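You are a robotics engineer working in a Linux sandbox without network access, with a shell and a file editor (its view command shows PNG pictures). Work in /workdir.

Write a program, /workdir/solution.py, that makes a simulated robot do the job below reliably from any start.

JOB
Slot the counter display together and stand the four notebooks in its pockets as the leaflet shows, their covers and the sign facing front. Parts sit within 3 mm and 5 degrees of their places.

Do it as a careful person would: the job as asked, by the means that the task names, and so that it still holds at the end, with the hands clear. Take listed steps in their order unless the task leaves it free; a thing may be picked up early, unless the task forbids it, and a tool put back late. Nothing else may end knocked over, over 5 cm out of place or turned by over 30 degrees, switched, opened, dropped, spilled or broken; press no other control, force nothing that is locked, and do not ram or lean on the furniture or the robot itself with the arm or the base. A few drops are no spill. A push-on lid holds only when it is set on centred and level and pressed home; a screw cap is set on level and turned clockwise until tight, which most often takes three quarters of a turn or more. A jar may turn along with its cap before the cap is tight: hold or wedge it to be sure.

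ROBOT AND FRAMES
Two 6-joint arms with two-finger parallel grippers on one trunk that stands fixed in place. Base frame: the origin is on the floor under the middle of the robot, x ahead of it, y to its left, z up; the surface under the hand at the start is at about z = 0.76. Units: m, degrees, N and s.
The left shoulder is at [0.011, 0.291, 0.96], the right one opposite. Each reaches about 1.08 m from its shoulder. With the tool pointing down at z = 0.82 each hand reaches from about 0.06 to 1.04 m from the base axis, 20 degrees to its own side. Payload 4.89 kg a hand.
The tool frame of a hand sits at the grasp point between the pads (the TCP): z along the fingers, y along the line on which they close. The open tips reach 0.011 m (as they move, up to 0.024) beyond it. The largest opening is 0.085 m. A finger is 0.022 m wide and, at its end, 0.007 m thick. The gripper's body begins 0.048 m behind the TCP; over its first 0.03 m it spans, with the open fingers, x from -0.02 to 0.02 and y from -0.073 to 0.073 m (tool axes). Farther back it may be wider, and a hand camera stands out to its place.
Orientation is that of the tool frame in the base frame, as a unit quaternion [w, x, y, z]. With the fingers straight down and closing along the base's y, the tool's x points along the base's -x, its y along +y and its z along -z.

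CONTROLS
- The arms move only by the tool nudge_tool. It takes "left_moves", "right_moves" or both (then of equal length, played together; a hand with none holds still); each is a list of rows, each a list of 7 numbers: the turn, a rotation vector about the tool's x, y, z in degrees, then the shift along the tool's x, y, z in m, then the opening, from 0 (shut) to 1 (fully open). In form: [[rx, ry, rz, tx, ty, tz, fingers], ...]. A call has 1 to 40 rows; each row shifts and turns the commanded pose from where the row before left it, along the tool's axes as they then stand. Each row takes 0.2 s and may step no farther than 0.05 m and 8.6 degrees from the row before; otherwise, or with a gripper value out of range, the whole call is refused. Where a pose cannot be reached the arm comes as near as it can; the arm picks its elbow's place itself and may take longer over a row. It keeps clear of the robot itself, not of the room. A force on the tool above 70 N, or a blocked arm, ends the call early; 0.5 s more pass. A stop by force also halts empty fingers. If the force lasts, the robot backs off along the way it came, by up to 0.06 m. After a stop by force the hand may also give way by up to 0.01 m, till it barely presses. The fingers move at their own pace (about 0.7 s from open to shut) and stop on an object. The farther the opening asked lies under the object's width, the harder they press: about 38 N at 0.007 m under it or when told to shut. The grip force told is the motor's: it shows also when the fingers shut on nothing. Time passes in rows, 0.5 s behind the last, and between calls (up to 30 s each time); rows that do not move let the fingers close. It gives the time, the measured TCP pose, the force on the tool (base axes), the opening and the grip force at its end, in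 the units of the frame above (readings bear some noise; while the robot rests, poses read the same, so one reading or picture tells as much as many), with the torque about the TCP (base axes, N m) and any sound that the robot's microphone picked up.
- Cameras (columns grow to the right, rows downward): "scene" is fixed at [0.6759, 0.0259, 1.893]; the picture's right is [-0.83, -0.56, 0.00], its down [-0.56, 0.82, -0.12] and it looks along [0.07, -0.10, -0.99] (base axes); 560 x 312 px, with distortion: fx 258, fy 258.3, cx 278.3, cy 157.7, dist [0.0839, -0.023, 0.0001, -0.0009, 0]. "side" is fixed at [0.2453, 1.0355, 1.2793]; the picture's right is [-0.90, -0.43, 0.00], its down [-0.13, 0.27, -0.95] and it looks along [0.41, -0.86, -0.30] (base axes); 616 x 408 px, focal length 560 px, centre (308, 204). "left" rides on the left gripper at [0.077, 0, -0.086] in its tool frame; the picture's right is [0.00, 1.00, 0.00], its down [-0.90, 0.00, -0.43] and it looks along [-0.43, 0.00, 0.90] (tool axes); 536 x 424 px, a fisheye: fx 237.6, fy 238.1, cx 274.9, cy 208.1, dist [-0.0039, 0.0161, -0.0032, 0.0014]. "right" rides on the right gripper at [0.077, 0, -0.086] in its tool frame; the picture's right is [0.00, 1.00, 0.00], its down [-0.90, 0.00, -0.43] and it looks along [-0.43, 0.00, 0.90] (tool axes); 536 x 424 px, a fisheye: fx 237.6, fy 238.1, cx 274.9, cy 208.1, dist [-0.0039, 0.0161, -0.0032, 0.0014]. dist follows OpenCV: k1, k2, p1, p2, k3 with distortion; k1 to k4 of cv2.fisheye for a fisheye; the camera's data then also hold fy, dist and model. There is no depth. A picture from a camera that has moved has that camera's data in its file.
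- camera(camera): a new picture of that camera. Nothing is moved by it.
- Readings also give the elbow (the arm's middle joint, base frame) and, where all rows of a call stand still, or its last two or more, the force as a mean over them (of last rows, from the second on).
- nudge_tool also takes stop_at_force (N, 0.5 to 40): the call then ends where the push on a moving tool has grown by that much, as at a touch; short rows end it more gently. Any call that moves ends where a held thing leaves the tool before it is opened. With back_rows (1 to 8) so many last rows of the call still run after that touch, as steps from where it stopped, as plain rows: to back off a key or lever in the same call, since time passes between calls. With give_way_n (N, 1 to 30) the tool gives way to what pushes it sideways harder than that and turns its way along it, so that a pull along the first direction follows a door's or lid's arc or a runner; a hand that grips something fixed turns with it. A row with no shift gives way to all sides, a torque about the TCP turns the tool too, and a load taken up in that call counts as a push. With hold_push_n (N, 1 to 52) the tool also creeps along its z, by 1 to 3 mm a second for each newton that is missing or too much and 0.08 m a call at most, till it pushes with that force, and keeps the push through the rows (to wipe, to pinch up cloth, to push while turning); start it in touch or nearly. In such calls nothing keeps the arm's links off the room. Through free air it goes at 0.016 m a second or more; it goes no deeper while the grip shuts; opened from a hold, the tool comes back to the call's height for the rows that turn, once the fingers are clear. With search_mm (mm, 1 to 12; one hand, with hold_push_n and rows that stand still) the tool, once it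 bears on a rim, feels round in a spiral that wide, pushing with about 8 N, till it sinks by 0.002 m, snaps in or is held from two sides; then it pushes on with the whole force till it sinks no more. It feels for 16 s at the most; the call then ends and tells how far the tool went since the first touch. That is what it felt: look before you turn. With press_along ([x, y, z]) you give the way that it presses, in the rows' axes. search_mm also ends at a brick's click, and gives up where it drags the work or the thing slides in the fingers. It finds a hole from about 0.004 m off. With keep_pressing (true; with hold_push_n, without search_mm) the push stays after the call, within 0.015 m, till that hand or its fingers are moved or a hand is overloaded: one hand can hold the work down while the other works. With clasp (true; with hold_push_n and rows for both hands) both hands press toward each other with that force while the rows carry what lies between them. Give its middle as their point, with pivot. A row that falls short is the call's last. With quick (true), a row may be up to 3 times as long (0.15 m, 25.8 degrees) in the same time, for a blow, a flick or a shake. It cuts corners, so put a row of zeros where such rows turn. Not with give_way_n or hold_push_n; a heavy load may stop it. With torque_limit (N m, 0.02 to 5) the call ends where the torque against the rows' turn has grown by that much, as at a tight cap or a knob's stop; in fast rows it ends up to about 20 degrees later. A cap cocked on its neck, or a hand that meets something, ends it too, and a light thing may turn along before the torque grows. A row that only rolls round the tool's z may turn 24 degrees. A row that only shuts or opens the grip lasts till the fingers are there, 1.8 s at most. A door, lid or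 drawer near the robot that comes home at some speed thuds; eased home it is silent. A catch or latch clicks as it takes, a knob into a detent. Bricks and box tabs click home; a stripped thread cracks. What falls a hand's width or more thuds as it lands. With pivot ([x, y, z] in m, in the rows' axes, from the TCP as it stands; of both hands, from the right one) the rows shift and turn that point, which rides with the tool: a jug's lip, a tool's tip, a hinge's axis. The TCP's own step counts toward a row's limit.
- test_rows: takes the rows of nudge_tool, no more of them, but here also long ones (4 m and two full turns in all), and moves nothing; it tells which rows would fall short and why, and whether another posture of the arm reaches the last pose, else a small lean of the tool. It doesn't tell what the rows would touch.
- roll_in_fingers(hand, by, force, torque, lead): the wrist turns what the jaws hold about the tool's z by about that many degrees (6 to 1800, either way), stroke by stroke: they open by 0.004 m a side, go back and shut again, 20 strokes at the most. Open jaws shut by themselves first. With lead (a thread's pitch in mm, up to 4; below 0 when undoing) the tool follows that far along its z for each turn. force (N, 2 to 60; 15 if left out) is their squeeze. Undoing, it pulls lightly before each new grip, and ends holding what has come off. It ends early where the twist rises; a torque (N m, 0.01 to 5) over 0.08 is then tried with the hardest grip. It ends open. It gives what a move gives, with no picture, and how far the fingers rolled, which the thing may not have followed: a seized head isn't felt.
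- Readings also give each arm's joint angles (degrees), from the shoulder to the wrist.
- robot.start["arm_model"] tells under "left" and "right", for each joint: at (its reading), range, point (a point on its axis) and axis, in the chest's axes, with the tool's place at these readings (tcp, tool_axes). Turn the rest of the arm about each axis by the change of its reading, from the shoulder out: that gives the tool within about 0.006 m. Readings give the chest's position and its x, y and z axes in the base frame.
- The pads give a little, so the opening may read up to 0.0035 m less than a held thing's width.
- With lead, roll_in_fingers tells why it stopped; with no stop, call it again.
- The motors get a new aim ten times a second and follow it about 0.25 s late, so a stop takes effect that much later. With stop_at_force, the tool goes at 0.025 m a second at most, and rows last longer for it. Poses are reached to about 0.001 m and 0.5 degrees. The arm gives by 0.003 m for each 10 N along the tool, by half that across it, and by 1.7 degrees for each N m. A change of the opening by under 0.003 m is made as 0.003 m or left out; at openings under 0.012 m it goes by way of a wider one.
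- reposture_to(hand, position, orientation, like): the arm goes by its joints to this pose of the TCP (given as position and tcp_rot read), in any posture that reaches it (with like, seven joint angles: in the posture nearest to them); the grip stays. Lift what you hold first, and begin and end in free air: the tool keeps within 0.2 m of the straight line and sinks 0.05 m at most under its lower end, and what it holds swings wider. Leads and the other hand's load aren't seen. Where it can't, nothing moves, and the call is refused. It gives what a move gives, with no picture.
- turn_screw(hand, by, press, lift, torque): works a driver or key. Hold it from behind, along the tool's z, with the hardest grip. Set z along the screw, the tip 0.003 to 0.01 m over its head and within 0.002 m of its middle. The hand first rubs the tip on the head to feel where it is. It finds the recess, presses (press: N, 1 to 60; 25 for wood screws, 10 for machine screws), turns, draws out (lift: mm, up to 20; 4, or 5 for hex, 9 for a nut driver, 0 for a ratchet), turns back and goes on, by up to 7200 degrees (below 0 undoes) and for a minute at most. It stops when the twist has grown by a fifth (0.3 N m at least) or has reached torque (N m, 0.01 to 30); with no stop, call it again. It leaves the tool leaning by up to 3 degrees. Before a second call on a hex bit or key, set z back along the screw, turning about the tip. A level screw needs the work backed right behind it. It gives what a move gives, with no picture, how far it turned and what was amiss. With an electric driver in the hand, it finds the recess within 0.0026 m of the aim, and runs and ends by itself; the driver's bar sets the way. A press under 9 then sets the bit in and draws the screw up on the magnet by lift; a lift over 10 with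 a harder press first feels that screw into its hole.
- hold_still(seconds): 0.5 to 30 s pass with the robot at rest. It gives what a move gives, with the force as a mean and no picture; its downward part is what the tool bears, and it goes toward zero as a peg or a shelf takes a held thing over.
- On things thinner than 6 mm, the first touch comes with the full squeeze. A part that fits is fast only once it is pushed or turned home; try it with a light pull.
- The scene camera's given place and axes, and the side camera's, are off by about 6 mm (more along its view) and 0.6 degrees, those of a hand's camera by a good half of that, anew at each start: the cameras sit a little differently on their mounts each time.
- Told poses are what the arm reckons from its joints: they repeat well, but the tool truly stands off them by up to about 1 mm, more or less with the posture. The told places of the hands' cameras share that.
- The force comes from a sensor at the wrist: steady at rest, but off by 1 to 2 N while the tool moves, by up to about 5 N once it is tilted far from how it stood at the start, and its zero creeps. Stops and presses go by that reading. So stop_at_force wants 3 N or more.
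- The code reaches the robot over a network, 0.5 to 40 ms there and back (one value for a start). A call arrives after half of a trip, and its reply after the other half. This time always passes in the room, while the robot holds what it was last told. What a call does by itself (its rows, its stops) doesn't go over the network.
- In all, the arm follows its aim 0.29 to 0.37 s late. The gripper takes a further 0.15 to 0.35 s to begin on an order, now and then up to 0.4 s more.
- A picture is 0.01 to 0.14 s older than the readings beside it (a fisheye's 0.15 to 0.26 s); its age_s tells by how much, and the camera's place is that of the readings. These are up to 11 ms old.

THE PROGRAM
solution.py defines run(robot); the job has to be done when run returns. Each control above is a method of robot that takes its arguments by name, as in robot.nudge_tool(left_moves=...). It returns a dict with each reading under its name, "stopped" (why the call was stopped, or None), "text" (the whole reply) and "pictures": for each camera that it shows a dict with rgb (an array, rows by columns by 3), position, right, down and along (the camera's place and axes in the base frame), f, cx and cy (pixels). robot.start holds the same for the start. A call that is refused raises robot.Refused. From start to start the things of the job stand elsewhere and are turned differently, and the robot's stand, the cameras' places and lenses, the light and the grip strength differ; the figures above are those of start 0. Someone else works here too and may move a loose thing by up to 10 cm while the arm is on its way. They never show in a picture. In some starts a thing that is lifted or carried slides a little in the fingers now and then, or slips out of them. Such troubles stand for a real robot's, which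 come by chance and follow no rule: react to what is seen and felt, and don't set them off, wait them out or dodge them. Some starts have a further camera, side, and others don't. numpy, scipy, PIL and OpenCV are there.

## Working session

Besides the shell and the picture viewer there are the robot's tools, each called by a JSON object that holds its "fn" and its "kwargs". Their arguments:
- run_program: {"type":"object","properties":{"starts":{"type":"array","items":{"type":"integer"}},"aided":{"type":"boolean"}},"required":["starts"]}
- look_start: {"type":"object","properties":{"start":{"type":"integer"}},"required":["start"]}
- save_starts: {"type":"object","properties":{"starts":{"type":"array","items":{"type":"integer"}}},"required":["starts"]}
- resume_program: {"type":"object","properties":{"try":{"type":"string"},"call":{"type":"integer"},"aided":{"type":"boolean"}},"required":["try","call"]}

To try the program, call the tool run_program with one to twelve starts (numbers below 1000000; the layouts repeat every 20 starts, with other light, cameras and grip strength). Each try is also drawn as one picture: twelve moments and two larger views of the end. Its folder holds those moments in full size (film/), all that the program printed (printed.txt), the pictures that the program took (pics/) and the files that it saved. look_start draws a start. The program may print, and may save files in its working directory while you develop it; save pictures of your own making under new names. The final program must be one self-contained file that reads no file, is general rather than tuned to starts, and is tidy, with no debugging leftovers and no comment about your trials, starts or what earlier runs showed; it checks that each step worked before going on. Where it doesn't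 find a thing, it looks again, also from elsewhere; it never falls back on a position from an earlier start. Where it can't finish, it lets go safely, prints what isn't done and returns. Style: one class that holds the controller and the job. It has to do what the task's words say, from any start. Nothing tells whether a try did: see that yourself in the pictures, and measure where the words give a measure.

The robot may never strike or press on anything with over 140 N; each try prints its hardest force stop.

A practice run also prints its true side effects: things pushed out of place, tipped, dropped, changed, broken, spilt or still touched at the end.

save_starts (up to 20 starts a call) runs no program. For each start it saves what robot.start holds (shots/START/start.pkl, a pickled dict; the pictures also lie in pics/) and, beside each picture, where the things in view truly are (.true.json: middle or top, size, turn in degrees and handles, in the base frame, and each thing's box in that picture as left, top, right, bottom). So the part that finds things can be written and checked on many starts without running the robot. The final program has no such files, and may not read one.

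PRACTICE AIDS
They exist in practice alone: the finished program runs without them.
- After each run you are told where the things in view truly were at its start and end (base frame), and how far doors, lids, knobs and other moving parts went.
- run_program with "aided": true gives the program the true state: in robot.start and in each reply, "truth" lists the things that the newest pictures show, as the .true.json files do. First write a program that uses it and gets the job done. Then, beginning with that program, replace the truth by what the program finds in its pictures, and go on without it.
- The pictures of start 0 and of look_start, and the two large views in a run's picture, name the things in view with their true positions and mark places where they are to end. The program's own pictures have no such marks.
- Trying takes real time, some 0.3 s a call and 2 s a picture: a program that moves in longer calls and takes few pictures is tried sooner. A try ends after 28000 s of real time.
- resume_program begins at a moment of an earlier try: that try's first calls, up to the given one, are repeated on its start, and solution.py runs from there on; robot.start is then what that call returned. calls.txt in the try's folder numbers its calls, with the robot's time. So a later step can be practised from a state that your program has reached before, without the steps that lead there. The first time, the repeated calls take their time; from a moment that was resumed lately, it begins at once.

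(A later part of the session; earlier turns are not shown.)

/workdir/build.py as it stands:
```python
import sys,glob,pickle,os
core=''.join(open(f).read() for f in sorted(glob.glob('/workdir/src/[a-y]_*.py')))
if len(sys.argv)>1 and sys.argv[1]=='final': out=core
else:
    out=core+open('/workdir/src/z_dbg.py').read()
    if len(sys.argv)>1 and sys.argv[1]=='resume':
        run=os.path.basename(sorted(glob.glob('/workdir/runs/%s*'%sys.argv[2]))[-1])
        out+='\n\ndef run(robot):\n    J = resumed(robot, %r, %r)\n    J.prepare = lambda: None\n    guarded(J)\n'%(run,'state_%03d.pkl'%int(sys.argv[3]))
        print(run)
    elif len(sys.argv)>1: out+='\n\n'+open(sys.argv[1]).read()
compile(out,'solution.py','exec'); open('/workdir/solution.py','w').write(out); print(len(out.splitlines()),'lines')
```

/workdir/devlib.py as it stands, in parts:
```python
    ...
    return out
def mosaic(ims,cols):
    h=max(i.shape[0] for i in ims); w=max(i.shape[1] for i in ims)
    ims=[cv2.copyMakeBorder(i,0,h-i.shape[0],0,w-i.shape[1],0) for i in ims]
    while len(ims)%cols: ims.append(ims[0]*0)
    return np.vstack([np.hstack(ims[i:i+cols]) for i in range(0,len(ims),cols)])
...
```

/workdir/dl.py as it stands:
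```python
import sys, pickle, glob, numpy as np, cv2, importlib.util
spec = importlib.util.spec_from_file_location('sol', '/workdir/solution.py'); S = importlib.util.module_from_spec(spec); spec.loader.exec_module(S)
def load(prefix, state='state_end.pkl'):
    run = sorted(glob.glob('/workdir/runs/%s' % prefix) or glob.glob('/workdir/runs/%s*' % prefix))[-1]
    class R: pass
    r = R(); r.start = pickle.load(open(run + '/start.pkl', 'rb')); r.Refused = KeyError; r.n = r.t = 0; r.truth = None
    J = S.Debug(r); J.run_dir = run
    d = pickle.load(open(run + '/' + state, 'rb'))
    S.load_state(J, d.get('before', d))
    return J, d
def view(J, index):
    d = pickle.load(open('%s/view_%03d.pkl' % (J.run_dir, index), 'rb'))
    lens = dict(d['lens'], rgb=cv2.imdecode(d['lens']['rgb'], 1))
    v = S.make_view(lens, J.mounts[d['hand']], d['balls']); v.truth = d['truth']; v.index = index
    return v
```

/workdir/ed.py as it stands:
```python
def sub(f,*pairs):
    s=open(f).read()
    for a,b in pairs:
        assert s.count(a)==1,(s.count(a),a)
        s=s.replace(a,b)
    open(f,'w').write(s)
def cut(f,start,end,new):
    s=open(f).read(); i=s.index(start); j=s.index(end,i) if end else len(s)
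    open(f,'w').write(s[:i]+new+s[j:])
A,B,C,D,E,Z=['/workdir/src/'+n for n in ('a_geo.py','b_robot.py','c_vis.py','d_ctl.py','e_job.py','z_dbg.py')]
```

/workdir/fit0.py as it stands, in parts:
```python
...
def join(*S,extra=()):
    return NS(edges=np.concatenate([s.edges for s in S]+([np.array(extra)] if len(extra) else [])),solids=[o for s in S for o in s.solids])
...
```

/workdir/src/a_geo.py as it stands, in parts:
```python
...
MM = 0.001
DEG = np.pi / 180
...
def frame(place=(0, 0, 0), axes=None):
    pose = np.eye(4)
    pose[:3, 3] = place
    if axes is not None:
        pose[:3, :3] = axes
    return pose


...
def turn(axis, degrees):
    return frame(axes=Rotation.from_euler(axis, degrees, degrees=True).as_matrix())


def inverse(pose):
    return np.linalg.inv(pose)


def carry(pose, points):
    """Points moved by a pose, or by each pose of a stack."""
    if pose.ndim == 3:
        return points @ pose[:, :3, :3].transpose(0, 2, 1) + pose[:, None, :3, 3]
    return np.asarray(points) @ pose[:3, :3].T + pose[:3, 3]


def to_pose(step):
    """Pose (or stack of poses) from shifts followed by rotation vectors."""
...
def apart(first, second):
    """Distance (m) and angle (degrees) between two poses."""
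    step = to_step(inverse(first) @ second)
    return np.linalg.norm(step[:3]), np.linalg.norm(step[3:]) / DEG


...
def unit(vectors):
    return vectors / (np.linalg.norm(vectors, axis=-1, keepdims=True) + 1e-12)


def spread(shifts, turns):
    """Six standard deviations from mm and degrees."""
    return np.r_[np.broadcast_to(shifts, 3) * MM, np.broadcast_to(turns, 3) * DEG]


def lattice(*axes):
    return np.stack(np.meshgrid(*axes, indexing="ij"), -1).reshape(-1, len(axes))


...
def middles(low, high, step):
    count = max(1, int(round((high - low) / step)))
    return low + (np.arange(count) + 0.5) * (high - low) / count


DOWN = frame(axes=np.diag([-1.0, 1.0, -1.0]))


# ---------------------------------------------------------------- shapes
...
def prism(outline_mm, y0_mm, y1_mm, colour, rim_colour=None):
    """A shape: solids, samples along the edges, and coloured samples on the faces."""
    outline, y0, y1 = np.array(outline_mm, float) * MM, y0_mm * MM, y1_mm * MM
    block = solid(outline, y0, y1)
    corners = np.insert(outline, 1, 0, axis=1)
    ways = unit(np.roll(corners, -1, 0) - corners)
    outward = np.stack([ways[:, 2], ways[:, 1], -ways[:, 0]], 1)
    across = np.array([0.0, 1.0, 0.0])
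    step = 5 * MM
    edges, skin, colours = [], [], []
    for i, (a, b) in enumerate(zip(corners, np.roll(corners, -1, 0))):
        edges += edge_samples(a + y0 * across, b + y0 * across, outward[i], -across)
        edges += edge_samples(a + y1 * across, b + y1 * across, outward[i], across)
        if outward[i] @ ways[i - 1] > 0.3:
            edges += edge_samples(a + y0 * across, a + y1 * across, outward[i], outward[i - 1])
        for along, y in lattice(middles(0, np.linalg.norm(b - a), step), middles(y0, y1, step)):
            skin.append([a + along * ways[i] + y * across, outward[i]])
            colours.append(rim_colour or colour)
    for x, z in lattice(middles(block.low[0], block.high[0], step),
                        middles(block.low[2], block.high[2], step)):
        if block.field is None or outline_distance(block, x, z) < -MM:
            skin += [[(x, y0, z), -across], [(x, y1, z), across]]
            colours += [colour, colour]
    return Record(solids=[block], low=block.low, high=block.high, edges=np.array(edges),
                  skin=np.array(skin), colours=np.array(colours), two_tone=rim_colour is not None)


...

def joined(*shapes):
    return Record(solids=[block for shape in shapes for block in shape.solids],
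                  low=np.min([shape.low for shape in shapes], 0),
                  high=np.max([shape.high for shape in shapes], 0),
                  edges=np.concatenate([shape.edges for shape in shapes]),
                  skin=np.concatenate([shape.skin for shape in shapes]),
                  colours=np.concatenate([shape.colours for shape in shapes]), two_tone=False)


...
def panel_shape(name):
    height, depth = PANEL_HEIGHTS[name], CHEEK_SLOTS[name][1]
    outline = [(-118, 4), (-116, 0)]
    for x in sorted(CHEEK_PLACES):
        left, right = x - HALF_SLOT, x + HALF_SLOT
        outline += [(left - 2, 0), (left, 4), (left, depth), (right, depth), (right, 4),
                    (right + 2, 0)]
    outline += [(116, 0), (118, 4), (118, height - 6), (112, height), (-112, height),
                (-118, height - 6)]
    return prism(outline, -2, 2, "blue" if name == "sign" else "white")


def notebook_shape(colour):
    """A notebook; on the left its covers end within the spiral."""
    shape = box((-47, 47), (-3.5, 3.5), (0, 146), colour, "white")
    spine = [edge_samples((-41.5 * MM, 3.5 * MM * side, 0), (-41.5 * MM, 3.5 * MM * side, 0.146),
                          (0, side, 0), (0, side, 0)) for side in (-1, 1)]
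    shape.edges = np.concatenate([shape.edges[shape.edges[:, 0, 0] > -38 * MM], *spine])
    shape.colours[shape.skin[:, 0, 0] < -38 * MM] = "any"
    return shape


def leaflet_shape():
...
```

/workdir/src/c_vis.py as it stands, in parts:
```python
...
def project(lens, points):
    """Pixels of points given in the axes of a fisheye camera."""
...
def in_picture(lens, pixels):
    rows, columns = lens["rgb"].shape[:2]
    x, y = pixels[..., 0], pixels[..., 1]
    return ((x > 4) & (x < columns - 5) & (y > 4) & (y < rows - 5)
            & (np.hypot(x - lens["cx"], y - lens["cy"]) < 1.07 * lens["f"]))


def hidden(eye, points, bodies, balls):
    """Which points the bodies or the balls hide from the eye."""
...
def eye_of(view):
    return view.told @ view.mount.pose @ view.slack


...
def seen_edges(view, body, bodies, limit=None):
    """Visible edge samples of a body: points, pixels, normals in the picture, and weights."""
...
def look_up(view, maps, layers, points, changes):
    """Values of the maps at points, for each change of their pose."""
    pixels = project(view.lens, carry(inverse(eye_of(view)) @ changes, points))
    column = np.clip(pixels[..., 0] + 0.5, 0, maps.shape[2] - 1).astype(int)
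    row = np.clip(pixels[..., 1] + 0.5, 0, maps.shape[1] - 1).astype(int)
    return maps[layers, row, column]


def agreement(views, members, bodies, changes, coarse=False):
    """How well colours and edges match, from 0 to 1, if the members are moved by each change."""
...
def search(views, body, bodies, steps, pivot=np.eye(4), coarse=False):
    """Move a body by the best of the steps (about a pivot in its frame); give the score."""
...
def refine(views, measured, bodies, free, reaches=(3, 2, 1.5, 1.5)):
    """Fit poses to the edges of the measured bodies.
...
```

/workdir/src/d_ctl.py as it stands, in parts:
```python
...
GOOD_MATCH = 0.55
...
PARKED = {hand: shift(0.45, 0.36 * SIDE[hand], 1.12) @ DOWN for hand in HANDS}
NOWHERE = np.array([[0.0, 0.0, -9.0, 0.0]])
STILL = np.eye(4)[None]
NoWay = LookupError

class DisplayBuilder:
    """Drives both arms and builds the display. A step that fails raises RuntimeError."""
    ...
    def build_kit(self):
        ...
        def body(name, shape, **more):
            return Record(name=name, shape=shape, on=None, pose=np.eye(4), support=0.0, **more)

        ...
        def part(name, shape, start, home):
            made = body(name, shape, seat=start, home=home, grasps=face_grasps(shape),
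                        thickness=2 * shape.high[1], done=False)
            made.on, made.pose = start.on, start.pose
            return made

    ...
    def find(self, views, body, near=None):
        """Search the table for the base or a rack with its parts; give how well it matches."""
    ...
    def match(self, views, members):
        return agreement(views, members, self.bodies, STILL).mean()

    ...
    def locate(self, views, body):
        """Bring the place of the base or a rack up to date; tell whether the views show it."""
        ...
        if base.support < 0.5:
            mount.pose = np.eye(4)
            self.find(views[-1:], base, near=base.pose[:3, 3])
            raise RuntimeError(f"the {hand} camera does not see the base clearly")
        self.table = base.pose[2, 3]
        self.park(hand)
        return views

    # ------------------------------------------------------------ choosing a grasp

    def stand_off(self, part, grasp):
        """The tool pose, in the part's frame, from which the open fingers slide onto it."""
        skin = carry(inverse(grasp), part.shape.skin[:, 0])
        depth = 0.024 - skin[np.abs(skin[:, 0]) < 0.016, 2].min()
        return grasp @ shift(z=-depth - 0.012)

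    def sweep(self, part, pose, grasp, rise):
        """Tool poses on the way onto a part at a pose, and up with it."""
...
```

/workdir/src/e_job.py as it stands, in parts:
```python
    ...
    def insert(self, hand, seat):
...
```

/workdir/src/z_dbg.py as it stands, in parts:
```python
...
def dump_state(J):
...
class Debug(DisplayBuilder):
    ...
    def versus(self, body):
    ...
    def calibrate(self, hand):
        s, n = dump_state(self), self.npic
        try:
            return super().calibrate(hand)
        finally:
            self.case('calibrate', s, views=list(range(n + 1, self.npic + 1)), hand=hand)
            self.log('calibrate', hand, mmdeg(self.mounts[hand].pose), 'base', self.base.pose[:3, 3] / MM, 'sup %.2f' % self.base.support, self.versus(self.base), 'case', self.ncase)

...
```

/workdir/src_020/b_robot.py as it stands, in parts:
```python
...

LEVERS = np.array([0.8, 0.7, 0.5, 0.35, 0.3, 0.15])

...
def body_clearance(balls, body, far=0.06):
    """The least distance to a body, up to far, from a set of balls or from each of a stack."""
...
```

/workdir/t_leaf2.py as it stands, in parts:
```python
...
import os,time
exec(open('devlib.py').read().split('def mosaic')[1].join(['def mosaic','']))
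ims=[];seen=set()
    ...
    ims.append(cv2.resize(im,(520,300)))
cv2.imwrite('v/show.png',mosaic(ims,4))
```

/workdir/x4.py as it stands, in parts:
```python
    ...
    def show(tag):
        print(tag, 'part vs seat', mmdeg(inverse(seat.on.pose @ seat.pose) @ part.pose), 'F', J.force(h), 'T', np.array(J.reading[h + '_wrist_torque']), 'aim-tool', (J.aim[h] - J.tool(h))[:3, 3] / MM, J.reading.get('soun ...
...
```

```bash
cd /workdir && cat >> src/c_vis.py <<'EOF'


def evidence(views, colour, bodies, points):
    """How the views speak for (up to 1) or against a stray thing of a colour at each point.

    The colour tells little where a known body that has it as well lies behind the point."""
    alike = [body for body in bodies if "cream" in body.shape.colours
             or np.mean(body.shape.colours == colour) > 0.05]
    total, count = np.zeros(len(points)), np.zeros(len(points))
    for view in views:
        eye = eye_of(view)
        layer = view.names.index("cream" if colour == "white" else colour)
        tint = look_up(view, view.tints, layer, points, STILL)[0]
        seen = in_picture(view.lens, project(view.lens, carry(inverse(eye), points)))
        seen[seen] = ~hidden(eye[:3, 3], points[seen], bodies, view.balls)
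        tinted = seen & (tint > 0.2)
        backed = np.zeros(len(points))
        for aside in np.r_[np.eye(2), -np.eye(2)] @ eye[:3, :2].T * 3 * MM:
            backed[tinted] += hidden(eye[:3, 3], 4 * (points[tinted] + aside) - 3 * eye[:3, 3], alike, NOWHERE)
        total += seen * (np.where(backed > 0, 0.15, 1) * tint - (1 - tint))
        count += seen
    inside = np.min([body_clearance(np.insert(points, 3, 0, 1)[:, None], body) for body in bodies], 0) < -MM
    return np.where(inside, -1, total / np.maximum(count, 2.5))


def likely_poses(views, part, bodies, spot, count=8):
    """Distinct poses near a spot on the table in which a part fills what shows in its colour."""
    step, size = 7 * MM, np.array([87, 87, 42])
    corner = spot + (-0.3, -0.3, 2.5 * MM - step)
    cells = lattice(*map(np.arange, size))
    inner = np.all((cells > 0) & (cells < size - 1), 1)
    points = corner + step * cells
    volume = np.full(len(cells), -1.0)
    volume[inner] = evidence(views, part.colour, bodies, points[inner])
    chance = np.random.default_rng(0)
    middle = (part.shape.low + part.shape.high) / 2
    plate = chance.permutation(part.shape.skin[part.shape.skin[:, 1, 1] > 0.5, 0])[:120] * (1, 0, 1) - middle

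    def rate(poses):
        index = np.clip(np.rint((carry(poses, plate) - corner) / step), 0, size - 1).astype(int)
        return volume.reshape(size)[tuple(np.moveaxis(index, -1, 0))].mean(1)

    number = 6000
    odds = np.maximum(volume, 0) ** 2 + 1e-12
    tilts = np.where(chance.random(number) < 0.4, 0, np.arccos(chance.random(number)))
    angles = np.c_[chance.uniform(0, 2 * np.pi, number), tilts, chance.uniform(0, 2 * np.pi, number)]
    poses = to_pose(np.c_[points[chance.choice(len(points), number, p=odds / odds.sum())],
                          Rotation.from_euler("ZXZ", angles).as_rotvec()])
    poses = poses @ to_pose(np.outer(chance.choice((-90, 90), number) * DEG, np.eye(6)[3]))
    scores = rate(poses)
    for scale in np.geomspace(1, 0.08, 80):
        steps = chance.normal(0, scale * spread((35, 12, 35), (16, 30, 16)), (len(poses), 6))
        trials = poses @ to_pose(steps * (chance.random(steps.shape) < 0.5))
        ratings = rate(trials)
        poses, scores = np.where((ratings > scores)[:, None, None], trials, poses), np.maximum(ratings, scores)
        best = np.argsort(-scores)[:int(0.97 * len(poses))]
        poses, scores = poses[best], scores[best]
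    found = []
    while len(poses) and len(found) < count:
        found.append((scores[0], poses[0] @ frame(-middle)))
        distinct = np.linalg.norm(carry(poses, plate) - carry(poses[0], plate), axis=2).max(1) > 0.025
        poses, scores = poses[distinct], scores[distinct]
    return found


def print_match(views, part, bodies):
    """How much more than a plain face the printed patches of a part differ from its colour."""
    total = 0.0
    for view in views:
        eye = eye_of(view)
        for patch in part.shape.prints:
            points = carry(part.pose, patch)
            facing = np.sign(patch[0, 1]) * unit(eye[:3, 3] - points) @ part.pose[:3, 1]
            seen = (facing > 0.2) & in_picture(view.lens, project(view.lens, carry(inverse(eye), points)))
            seen &= ~hidden(eye[:3, 3], points, bodies, view.balls)
            tint = look_up(view, view.tints, view.names.index(part.colour), points, STILL)[0]
            total += np.mean(seen * facing * (0.85 - tint))
    return total / len(views)
EOF
python3 - <<'EOF'
from ed import *
sub(D,('''NOWHERE = np.array([[0.0, 0.0, -9.0, 0.0]])
STILL = np.eye(4)[None]
''',''),
('thickness=2 * shape.high[1], done=False)','thickness=2 * shape.high[1], colour=shape.colours[-1], done=False)'),
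('''    # ------------------------------------------------------------ choosing a grasp
''','''    def fit_stray(self, views, part, reaches=(3, 2, 1.5, 1.5)):
        """Fit a part that lies anyhow to the edges; give how well it matches."""
        refine(views, [part], self.bodies, [(part, spread(5, 5), part.pose)], reaches)
        return self.match(views, [part])

    def hunt(self, views, part, spot):
        """Search near a spot for a fallen part, which may lie in any way; tell whether it shows."""
        middle, before = frame((part.shape.low + part.shape.high) / 2), part.pose
        candidates = likely_poses(views, part, self.bodies, spot)
        self.bodies.append(part)
        chance, results = np.random.default_rng(0), []
        for rating, part.pose in candidates:
            for scale in (1, 0.7, 0.5, 0.3):
                steps = chance.normal(0, scale * spread(4, 4), (300, 6)) * (chance.random((300, 6)) < 0.6)
                search(views, part, self.bodies, steps, middle, coarse=scale > 0.3)
            results.append((self.fit_stray(views, part) + 0.5 * rating, part.pose))
        pose = max(results, key=lambda result: result[0])[1]
        results = []
        for flip in (np.eye(4), turn("x", 180), turn("y", 180), turn("z", 180)):
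            part.pose = pose @ middle @ flip @ inverse(middle)
            score = self.fit_stray(views, part, (4, 3, 2, 1.5)) + print_match(views, part, self.bodies)
            results.append((score - apart(before, part.pose)[1] / 9000, part.pose))
        part.pose = max(results, key=lambda result: result[0])[1]
        if self.fit_stray(views, part, (1.5,)) > GOOD_MATCH and part.support > 0.5:
            return True
        part.pose = before
        self.bodies.pop()
        return False

    # ------------------------------------------------------------ choosing a grasp
'''))
sub(A,('''DOWN = frame(axes=np.diag([-1.0, 1.0, -1.0]))
''','''DOWN = frame(axes=np.diag([-1.0, 1.0, -1.0]))
STILL = np.eye(4)[None]
'''),
('''skin=np.array(skin), colours=np.array(colours), two_tone=rim_colour is not None)''','''skin=np.array(skin), colours=np.array(colours), two_tone=rim_colour is not None,
                  prints=[])'''),
('''def joined(''','''def patch(x, y, z):
    """Points on a printed patch of a face."""
    return lattice(middles(*x, 2), [y], middles(*z, 2)) * MM


def joined('''),
('''    return prism(outline, -2, 2, "blue" if name == "sign" else "white")
''','''    shape = prism(outline, -2, 2, "blue" if name == "sign" else "white")
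    shape.prints = [patch((-90, 10), -2, (186, 210))] if name == "sign" else []
    return shape
'''),
('''< -38 * MM] = "any"
''','''< -38 * MM] = "any"
    shape.prints = [patch((2, 38), -3.5, (11, 21)), patch((-20, 20), 3.5, (20, 40)),
                    patch((-44, -38), -3.5, (8, 138)), patch((-44, -38), 3.5, (8, 138))]
'''))
sub(B,('''LEVERS = ''','''NOWHERE = np.array([[0.0, 0.0, -9.0, 0.0]])
LEVERS = '''))
EOF
python3 build.py
cat > t_hunt.py <<'EOF'
from dl import *
import os,time
exec(open('devlib.py').read().split('def mosaic')[1].join(['def mosaic','']))
ims=[];faces=[]
for f in sorted(sum([glob.glob('runs/%s*/case_*_trace.pkl'%a) if ':' not in a else glob.glob('runs/%s*/case_%03d_trace.pkl'%(a.split(':')[0],int(a.split(':')[1]))) for a in sys.argv[1:]],[])):
    run,c=f.split('/')[1:]
    J,d=load(run,c); part=[p for p in J.parts if p.name==d['body']][0]
    J.bodies=[b for b in J.bodies if b is not part]
    if not any(b is J.leaflet for b in J.bodies):
        W=[view(J,i) for i in range(1,15)]; J.bodies.append(J.leaflet); S.DisplayBuilder.find(J,W[:2]+W[3:5]+W[9:11],J.leaflet,S.carry(J.base.pose,(0.2,0,0))); S.DisplayBuilder.locate(J,W[2:],J.leaflet)
        d['before']=S.dump_state(J); pickle.dump(d,open(f,'wb'))
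    V=[view(J,i) for i in d['views']]; t=time.time()
    ok=S.DisplayBuilder.hunt(J,V,part,np.r_[d['spot'][:2],J.table]); t=time.time()-t
    J.robot.truth=sum([v.truth or [] for v in V],[])
    print(run,c[5:8],part.name,ok,S.agreement(V,[part],J.bodies,S.STILL)[:,0],'sup %.2f'%part.support,'print %.2f'%S.print_match(V,part,J.bodies),'normal',part.pose[:3,1],J.versus(part),'%.0fs'%t,flush=True)
    for v in V[:4]:
        im=v.lens['rgb'][...,::-1].copy(); px=S.seen_edges(v,part,J.bodies)[1]
        c=S.project(v.lens,S.carry(S.inverse(S.eye_of(v))@part.pose,(part.shape.low+part.shape.high)/2))
        M=np.array([[1.5,0,135-1.5*c[0]],[0,1.5,135-1.5*c[1]]]); im=cv2.warpAffine(im,M,(270,270))
        for u in px@M[:,:2].T+M[:,2]: cv2.circle(im,tuple(np.round(u).astype(int)),0,(0,0,255) if part.colour!='red' else (255,255,0))
        u=S.project(v.lens,S.carry(S.inverse(S.eye_of(v))@part.pose,(part.shape.low[0],0,0)))@M[:,:2].T+M[:,2]; cv2.circle(im,tuple(np.round(u).astype(int)),4,(255,0,255))
        ims.append(im)
    if part.shape.prints:
        v=V[0]; side=np.sign((S.eye_of(v)[:3,3]-part.pose[:3,3])@part.pose[:3,1]); k=part.shape.high[2]/500
        xs=np.arange(-200,200)*k; zs=np.arange(520,-20,-1)*k
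        P=np.stack(np.broadcast_arrays(xs[None],side*part.shape.high[1],zs[:,None]),-1)
        uv=S.project(v.lens,S.carry(S.inverse(S.eye_of(v))@part.pose,P)).astype(np.float32)
        im=cv2.remap(v.lens['rgb'][...,::-1].copy(),uv[...,0],uv[...,1],cv2.INTER_CUBIC)
        for p in part.shape.prints:
            if p[0,1]*side>0: cv2.rectangle(im,(int(200+p[0,0]/k),int(520-p[0,2]/k)),(int(200+p[-1,0]/k),int(520-p[-1,2]/k)),(0,255,255))
        faces.append(im)
cv2.imwrite('v/show.png',mosaic(ims,8))
if faces: cv2.imwrite('v/faces.png',mosaic(faces,5))
EOF
python3 t_hunt.py 021
```

```text
1990 lines
021_start14 012 green notebook True [0.85 0.72] sup 0.83 print 0.53 normal [ 0.02  0.02 -1.  ] vs truth [-0.08 -1.03 -2.1 ] yaw 0.0 tilt 90 8s
021_start14 015 purple notebook True [0.91 0.74] sup 0.76 print 0.49 normal [-0.    0.01 -1.  ] vs truth [-0.65 -0.39 -0.42] yaw -0.1 tilt 90 8s
021_start14 018 left cheek True [0.93 0.62] sup 0.75 print 0.00 normal [-0.06 -0.04 -1.  ] vs truth [-0.61 -1.29  1.81] yaw -35.3 tilt 90 7s
021_start14 021 low panel False [0.73 0.05] sup 0.40 print 0.00 normal [ 0.97 -0.    0.26] vs truth [49.9   0.89 82.23] yaw -0.2 tilt 90 6s
021_start14 024 medium panel False [0.99 0.08] sup 0.37 print 0.00 normal [ 0.92  0.16 -0.34] vs truth [-47.77 -16.29  91.13] yaw -5.1 tilt 90 7s
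021_start9 012 green notebook True [0.78 0.67] sup 0.62 print 0.68 normal [-0.05  0.11  0.99] vs truth [ 0.37 -0.68 -0.37] yaw 0.4 tilt 90 7s
021_start9 015 purple notebook True [0.92 0.78] sup 0.75 print 0.36 normal [ 0.01  0.02 -1.  ] vs truth [-0.76 -1.07 -1.98] yaw 0.2 tilt 90 7s
021_start9 018 left cheek False [0.16 0.08] sup 0.31 print 0.00 normal [-0.17  0.95  0.25] vs truth [-55.05  41.86 102.62] yaw 27.1 tilt 90 7s
021_start9 021 low panel True [0.99 0.76] sup 0.81 print 0.00 normal [0.07 0.01 1.  ] vs truth [-0.14  0.26  1.47] yaw 0.4 tilt 90 7s
021_start9 024 medium panel False [0.98 0.14] sup 0.29 print 0.00 normal [ 0.92  0.17 -0.34] vs truth [-35.32   1.04  91.61] yaw 0.2 tilt 89 7s
```

View /workdir/v/show.png

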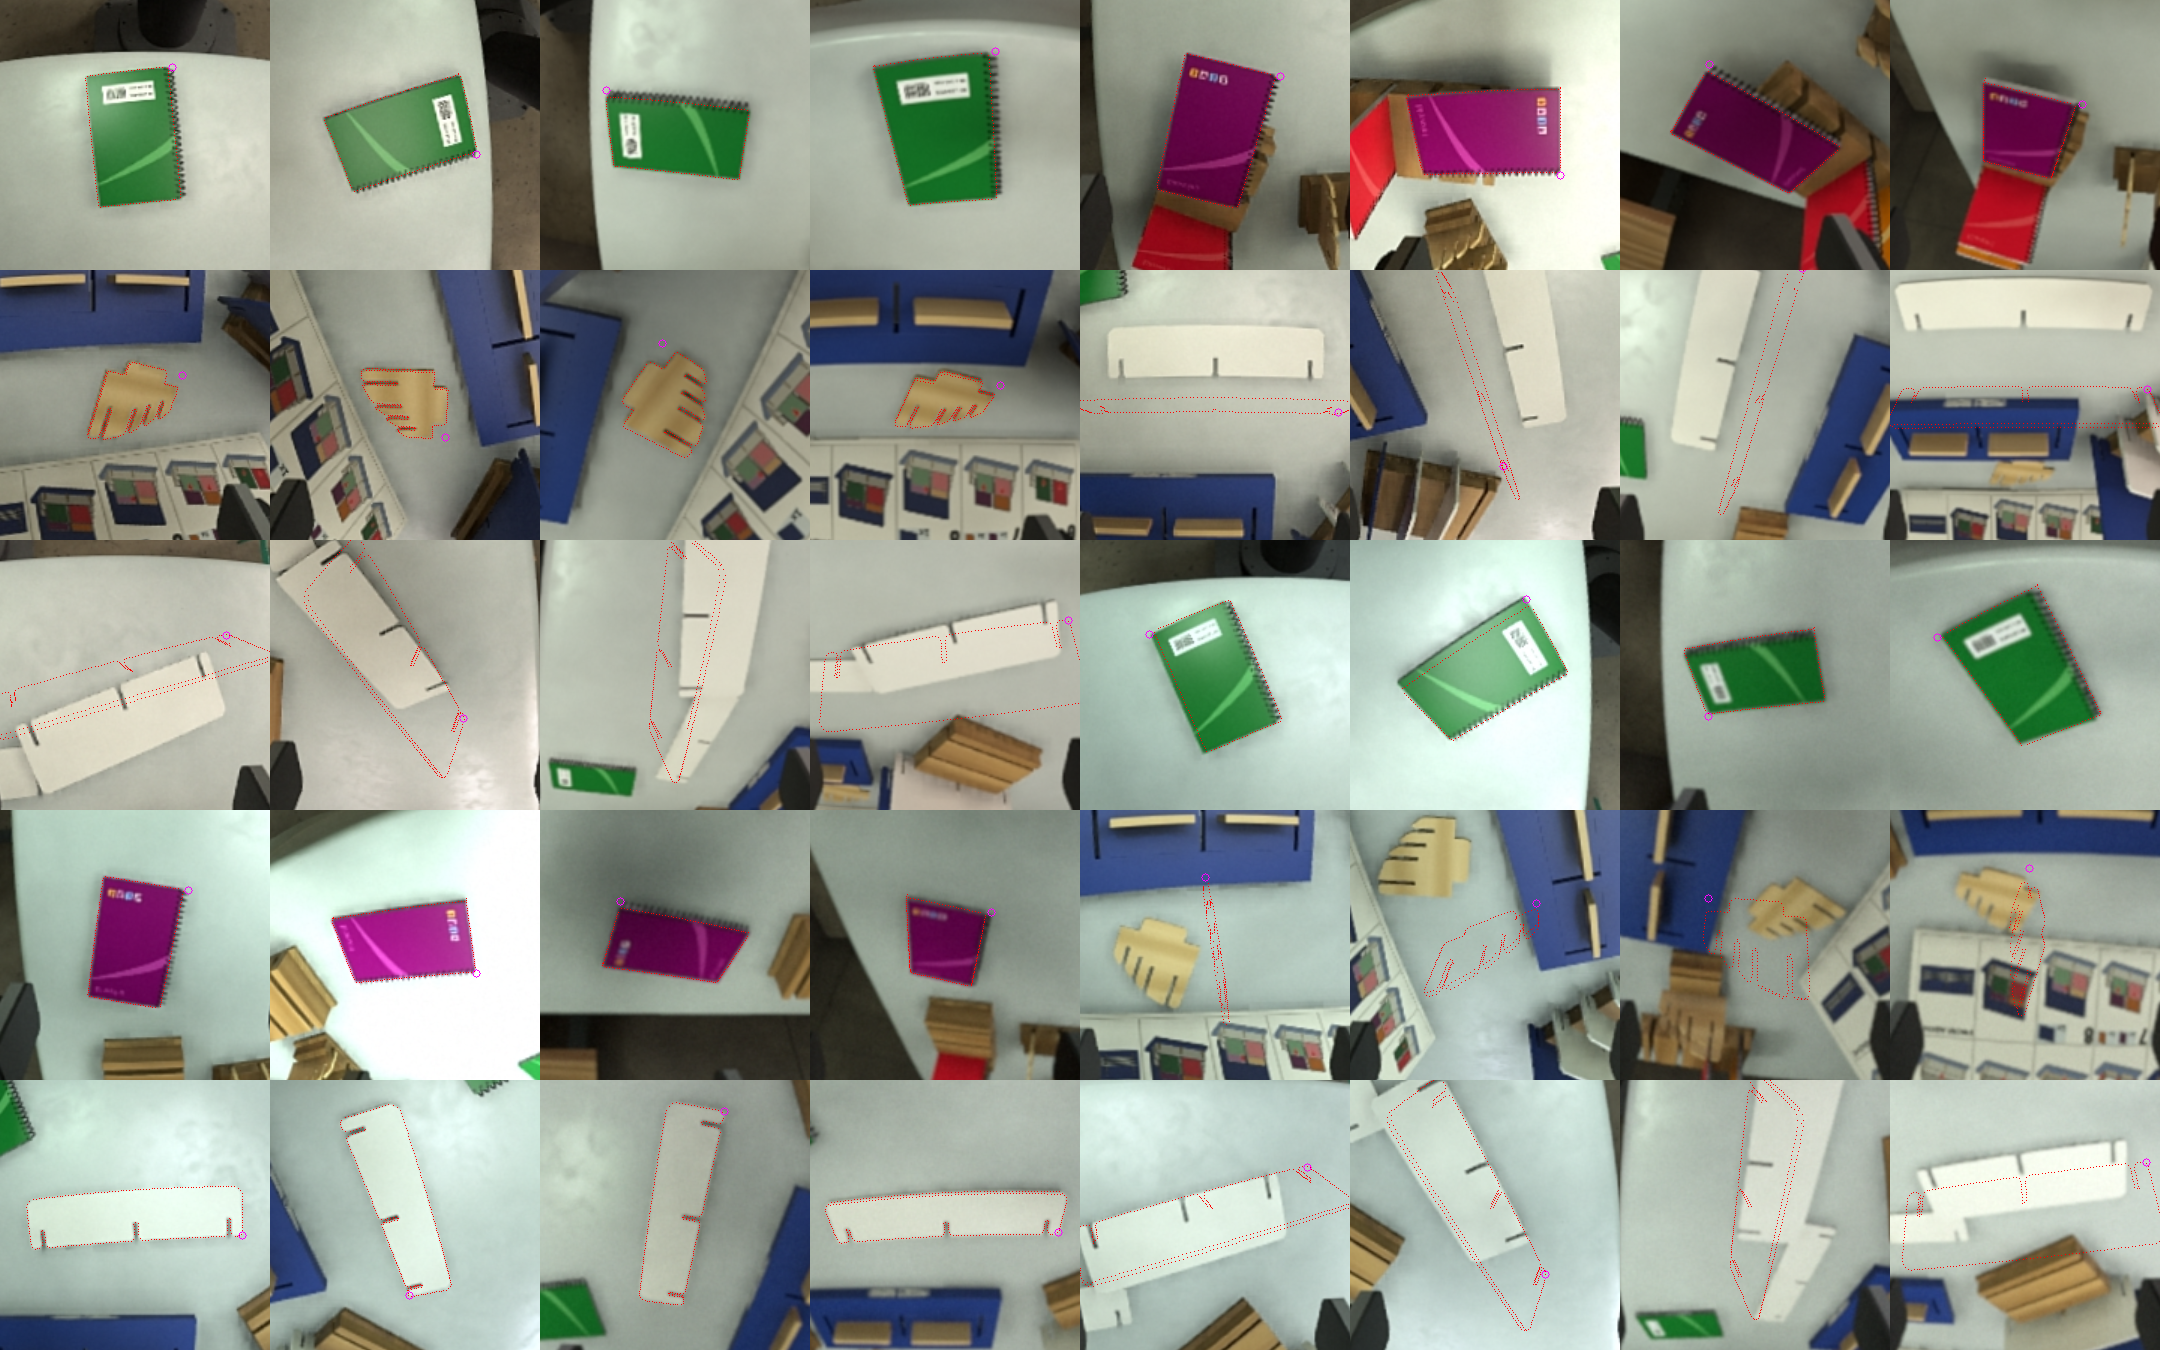

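View /workdir/v/faces.png

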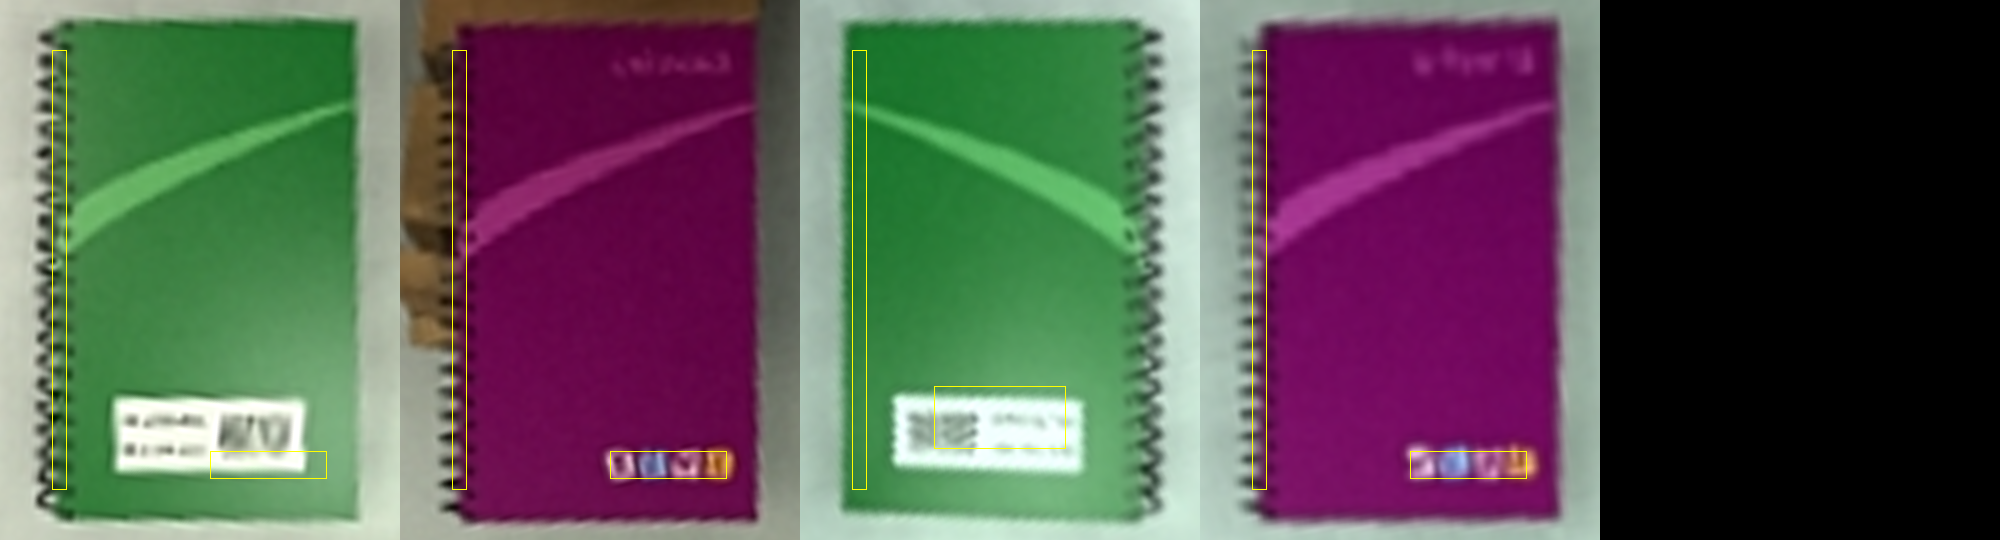

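```bash
cd /workdir && python3 - <<'EOF'
from ed import *
sub(A,('patch((-20, 20), 3.5, (20, 40))','patch((-22, 28), 3.5, (113, 129))'))
EOF
python3 build.py
cat > t_hunt2.py <<'EOF'
from dl import *
import os,time
exec(open('devlib.py').read().split('def mosaic')[1].join(['def mosaic','']))
ims=[]
for a in sys.argv[1:]:
    run,c=a.split(':')
    J,d=load(run,'case_%03d_trace.pkl'%int(c)); part=[p for p in J.parts if p.name==d['body']][0]
    J.bodies=[b for b in J.bodies if b is not part]
    V=[view(J,i) for i in d['views']]; J.robot.truth=sum([v.truth or [] for v in V],[])
    for v in V[:4]: ims.append((v.tints[v.names.index('cream' if part.colour=='white' else part.colour)][...,None]*v.lens['rgb'][...,::-1]*0.7+0.3*v.lens['rgb'][...,::-1]).astype(np.uint8))
    C=S.likely_poses(V,part,J.bodies,np.r_[d['spot'][:2],J.table]); J.bodies.append(part)
    middle=S.frame((part.shape.low+part.shape.high)/2); chance=np.random.default_rng(0)
    for r,part.pose in C:
        s='%.2f %s n %s x %s'%(r,J.versus(part),part.pose[:3,1],part.pose[:3,0])
        for scale in (1, 0.7, 0.5, 0.3):
            steps = chance.normal(0, scale * S.spread(4, 4), (300, 6)) * (chance.random((300, 6)) < 0.6)
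            S.search(V, part, J.bodies, steps, middle, coarse=scale > 0.3)
        print(s,'->','%.2f'%J.fit_stray(V,part),'%.2f'%part.support,J.versus(part))
    print()
cv2.imwrite('v/show.png',mosaic(ims,4))
EOF
python3 t_hunt2.py 021_start9:18 021_start14:21 021_start14:24
```

```text
1990 lines
0.96 vs truth [ 1.83  1.32 -0.42] yaw -3.9 tilt 90 n [-0.02  0.05  1.  ] x [ 0.36  0.93 -0.04] -> 0.66 0.74 vs truth [ 0.36 -0.09 -1.44] yaw -4.5 tilt 90
0.92 vs truth [ 3.49 -1.99 -0.83] yaw 7.4 tilt 90 n [ 0.01 -0.01 -1.  ] x [-0.99  0.17 -0.02] -> 0.14 0.37 vs truth [-2.2  -2.01 -4.39] yaw 0.9 tilt 90
0.88 vs truth [-7.74  9.3  24.66] yaw -32.0 tilt 90 n [-0.33  0.53 -0.78] x [ 0.52 -0.59 -0.62] -> 0.55 0.25 vs truth [-0.91 -2.31 13.76] yaw -34.2 tilt 90
0.86 vs truth [-3.83 13.17 19.66] yaw 40.5 tilt 90 n [ 0.35 -0.41  0.84] x [-0.9  -0.39  0.19] -> 0.54 0.24 vs truth [ 3.76  0.53 14.52] yaw 44.6 tilt 90
0.86 vs truth [-1.72 -6.51  1.75] yaw 25.2 tilt 90 n [-0.14  0.15 -0.98] x [-0.98 -0.14  0.12] -> 0.54 0.33 vs truth [ 2.   -0.57 -2.32] yaw 7.9 tilt 90
0.84 vs truth [ 1.56 -3.88  4.56] yaw -2.1 tilt 90 n [ 0.2  -0.29  0.94] x [0.32 0.92 0.21] -> 0.77 0.71 vs truth [ 0.47 -0.39 -1.46] yaw -3.8 tilt 90
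0.84 vs truth [-7.22 11.13  7.15] yaw -38.0 tilt 90 n [ 0.16 -0.17  0.97] x [-0.82 -0.57  0.04] -> 0.54 0.22 vs truth [8.2  7.39 5.2 ] yaw -41.0 tilt 90
0.84 vs truth [-4.07 -4.42  7.67] yaw 7.3 tilt 90 n [-0.19  0.41 -0.89] x [-0.95  0.16  0.27] -> 0.58 0.29 vs truth [ 9.08 -5.72 -6.77] yaw 3.0 tilt 90

0.31 vs truth [259.11  73.7  124.29] yaw 32.6 tilt 90 n [0.72 0.06 0.69] x [ 0.62  0.4  -0.68] -> 0.62 0.42 vs truth [265.65  82.06 128.23] yaw 30.5 tilt 90
0.30 vs truth [264.36  83.01 118.41] yaw 38.9 tilt 90 n [ 0.72 -0.    0.69] x [-0.6  -0.49  0.63] -> 0.62 0.45 vs truth [274.43  81.66 122.47] yaw 35.4 tilt 90
0.30 vs truth [252.91  83.84 129.8 ] yaw -43.3 tilt 90 n [-0.72 -0.02 -0.69] x [-0.55 -0.59  0.59] -> 0.60 0.44 vs truth [254.71  79.24 137.23] yaw 32.3 tilt 90
0.30 vs truth [267.21  60.55 115.12] yaw 20.5 tilt 90 n [0.71 0.07 0.7 ] x [-0.67 -0.25  0.7 ] -> 0.63 0.41 vs truth [272.96  60.21 116.72] yaw 22.4 tilt 90
0.30 vs truth [245.57  64.26 138.08] yaw 42.9 tilt 90 n [0.67 0.1  0.73] x [-0.58 -0.54  0.61] -> 0.60 0.43 vs truth [245.21  55.99 146.49] yaw 37.0 tilt 90
0.29 vs truth [258.19  76.24 125.23] yaw 33.1 tilt 90 n [-0.73 -0.01 -0.69] x [ 0.62  0.41 -0.67] -> 0.60 0.39 vs truth [268.95  78.98 125.2 ] yaw 26.5 tilt 90
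0.29 vs truth [234.38  47.16 151.54] yaw 24.0 tilt 90 n [0.71 0.01 0.7 ] x [-0.67 -0.3   0.68] -> 0.61 0.45 vs truth [246.56  47.61 147.28] yaw 17.4 tilt 90
0.29 vs truth [262.69  58.68 120.4 ] yaw 36.7 tilt 90 n [0.72 0.02 0.69] x [-0.61 -0.46  0.65] -> 0.61 0.41 vs truth [262.86  48.61 130.83] yaw 29.9 tilt 90

0.98 vs truth [ 21.7  -98.73  22.2 ] yaw -7.5 tilt 90 n [-0.73 -0.1  -0.68] x [ 0.13 -0.99  0.01] -> 0.58 0.16 vs truth [ 24.31 -96.46  23.11] yaw -5.2 tilt 90
0.98 vs truth [  30.82 -146.29   22.12] yaw -9.7 tilt 90 n [-0.71 -0.07 -0.7 ] x [-0.09  1.   -0.  ] -> 0.63 0.26 vs truth [  35.69 -148.47   31.49] yaw -15.0 tilt 90
0.98 vs truth [  31.29 -150.26   20.43] yaw -10.3 tilt 90 n [0.69 0.06 0.72] x [-0.08  1.   -0.01] -> 0.64 0.36 vs truth [  34.22 -162.15   18.93] yaw -15.2 tilt 90
0.98 vs truth [  20.42 -125.05   27.1 ] yaw -6.4 tilt 90 n [0.76 0.08 0.64] x [-0.15  0.99  0.05] -> 0.59 0.19 vs truth [  29.5  -125.71   37.62] yaw -9.5 tilt 90
0.98 vs truth [  19.28 -112.39   27.02] yaw -6.2 tilt 90 n [-0.79 -0.09 -0.61] x [-0.15  0.99  0.06] -> 0.59 0.21 vs truth [  27.76 -109.98   36.92] yaw -7.9 tilt 90
0.98 vs truth [  29.81 -146.75   20.72] yaw -10.1 tilt 90 n [0.68 0.07 0.73] x [ 0.08 -1.    0.02] -> 0.64 0.35 vs truth [  34.84 -156.42   17.9 ] yaw -15.6 tilt 90
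0.97 vs truth [  20.81 -125.13   26.43] yaw -8.2 tilt 90 n [0.81 0.09 0.58] x [ 0.12 -0.99 -0.01] -> 0.60 0.22 vs truth [  30.94 -113.17   33.84] yaw -11.8 tilt 90
0.97 vs truth [ 21.4  -85.96  22.88] yaw -5.9 tilt 90 n [0.74 0.11 0.66] x [-0.16  0.99  0.01] -> 0.60 0.23 vs truth [ 33.39 -82.61  27.93] yaw 2.9 tilt 90
```

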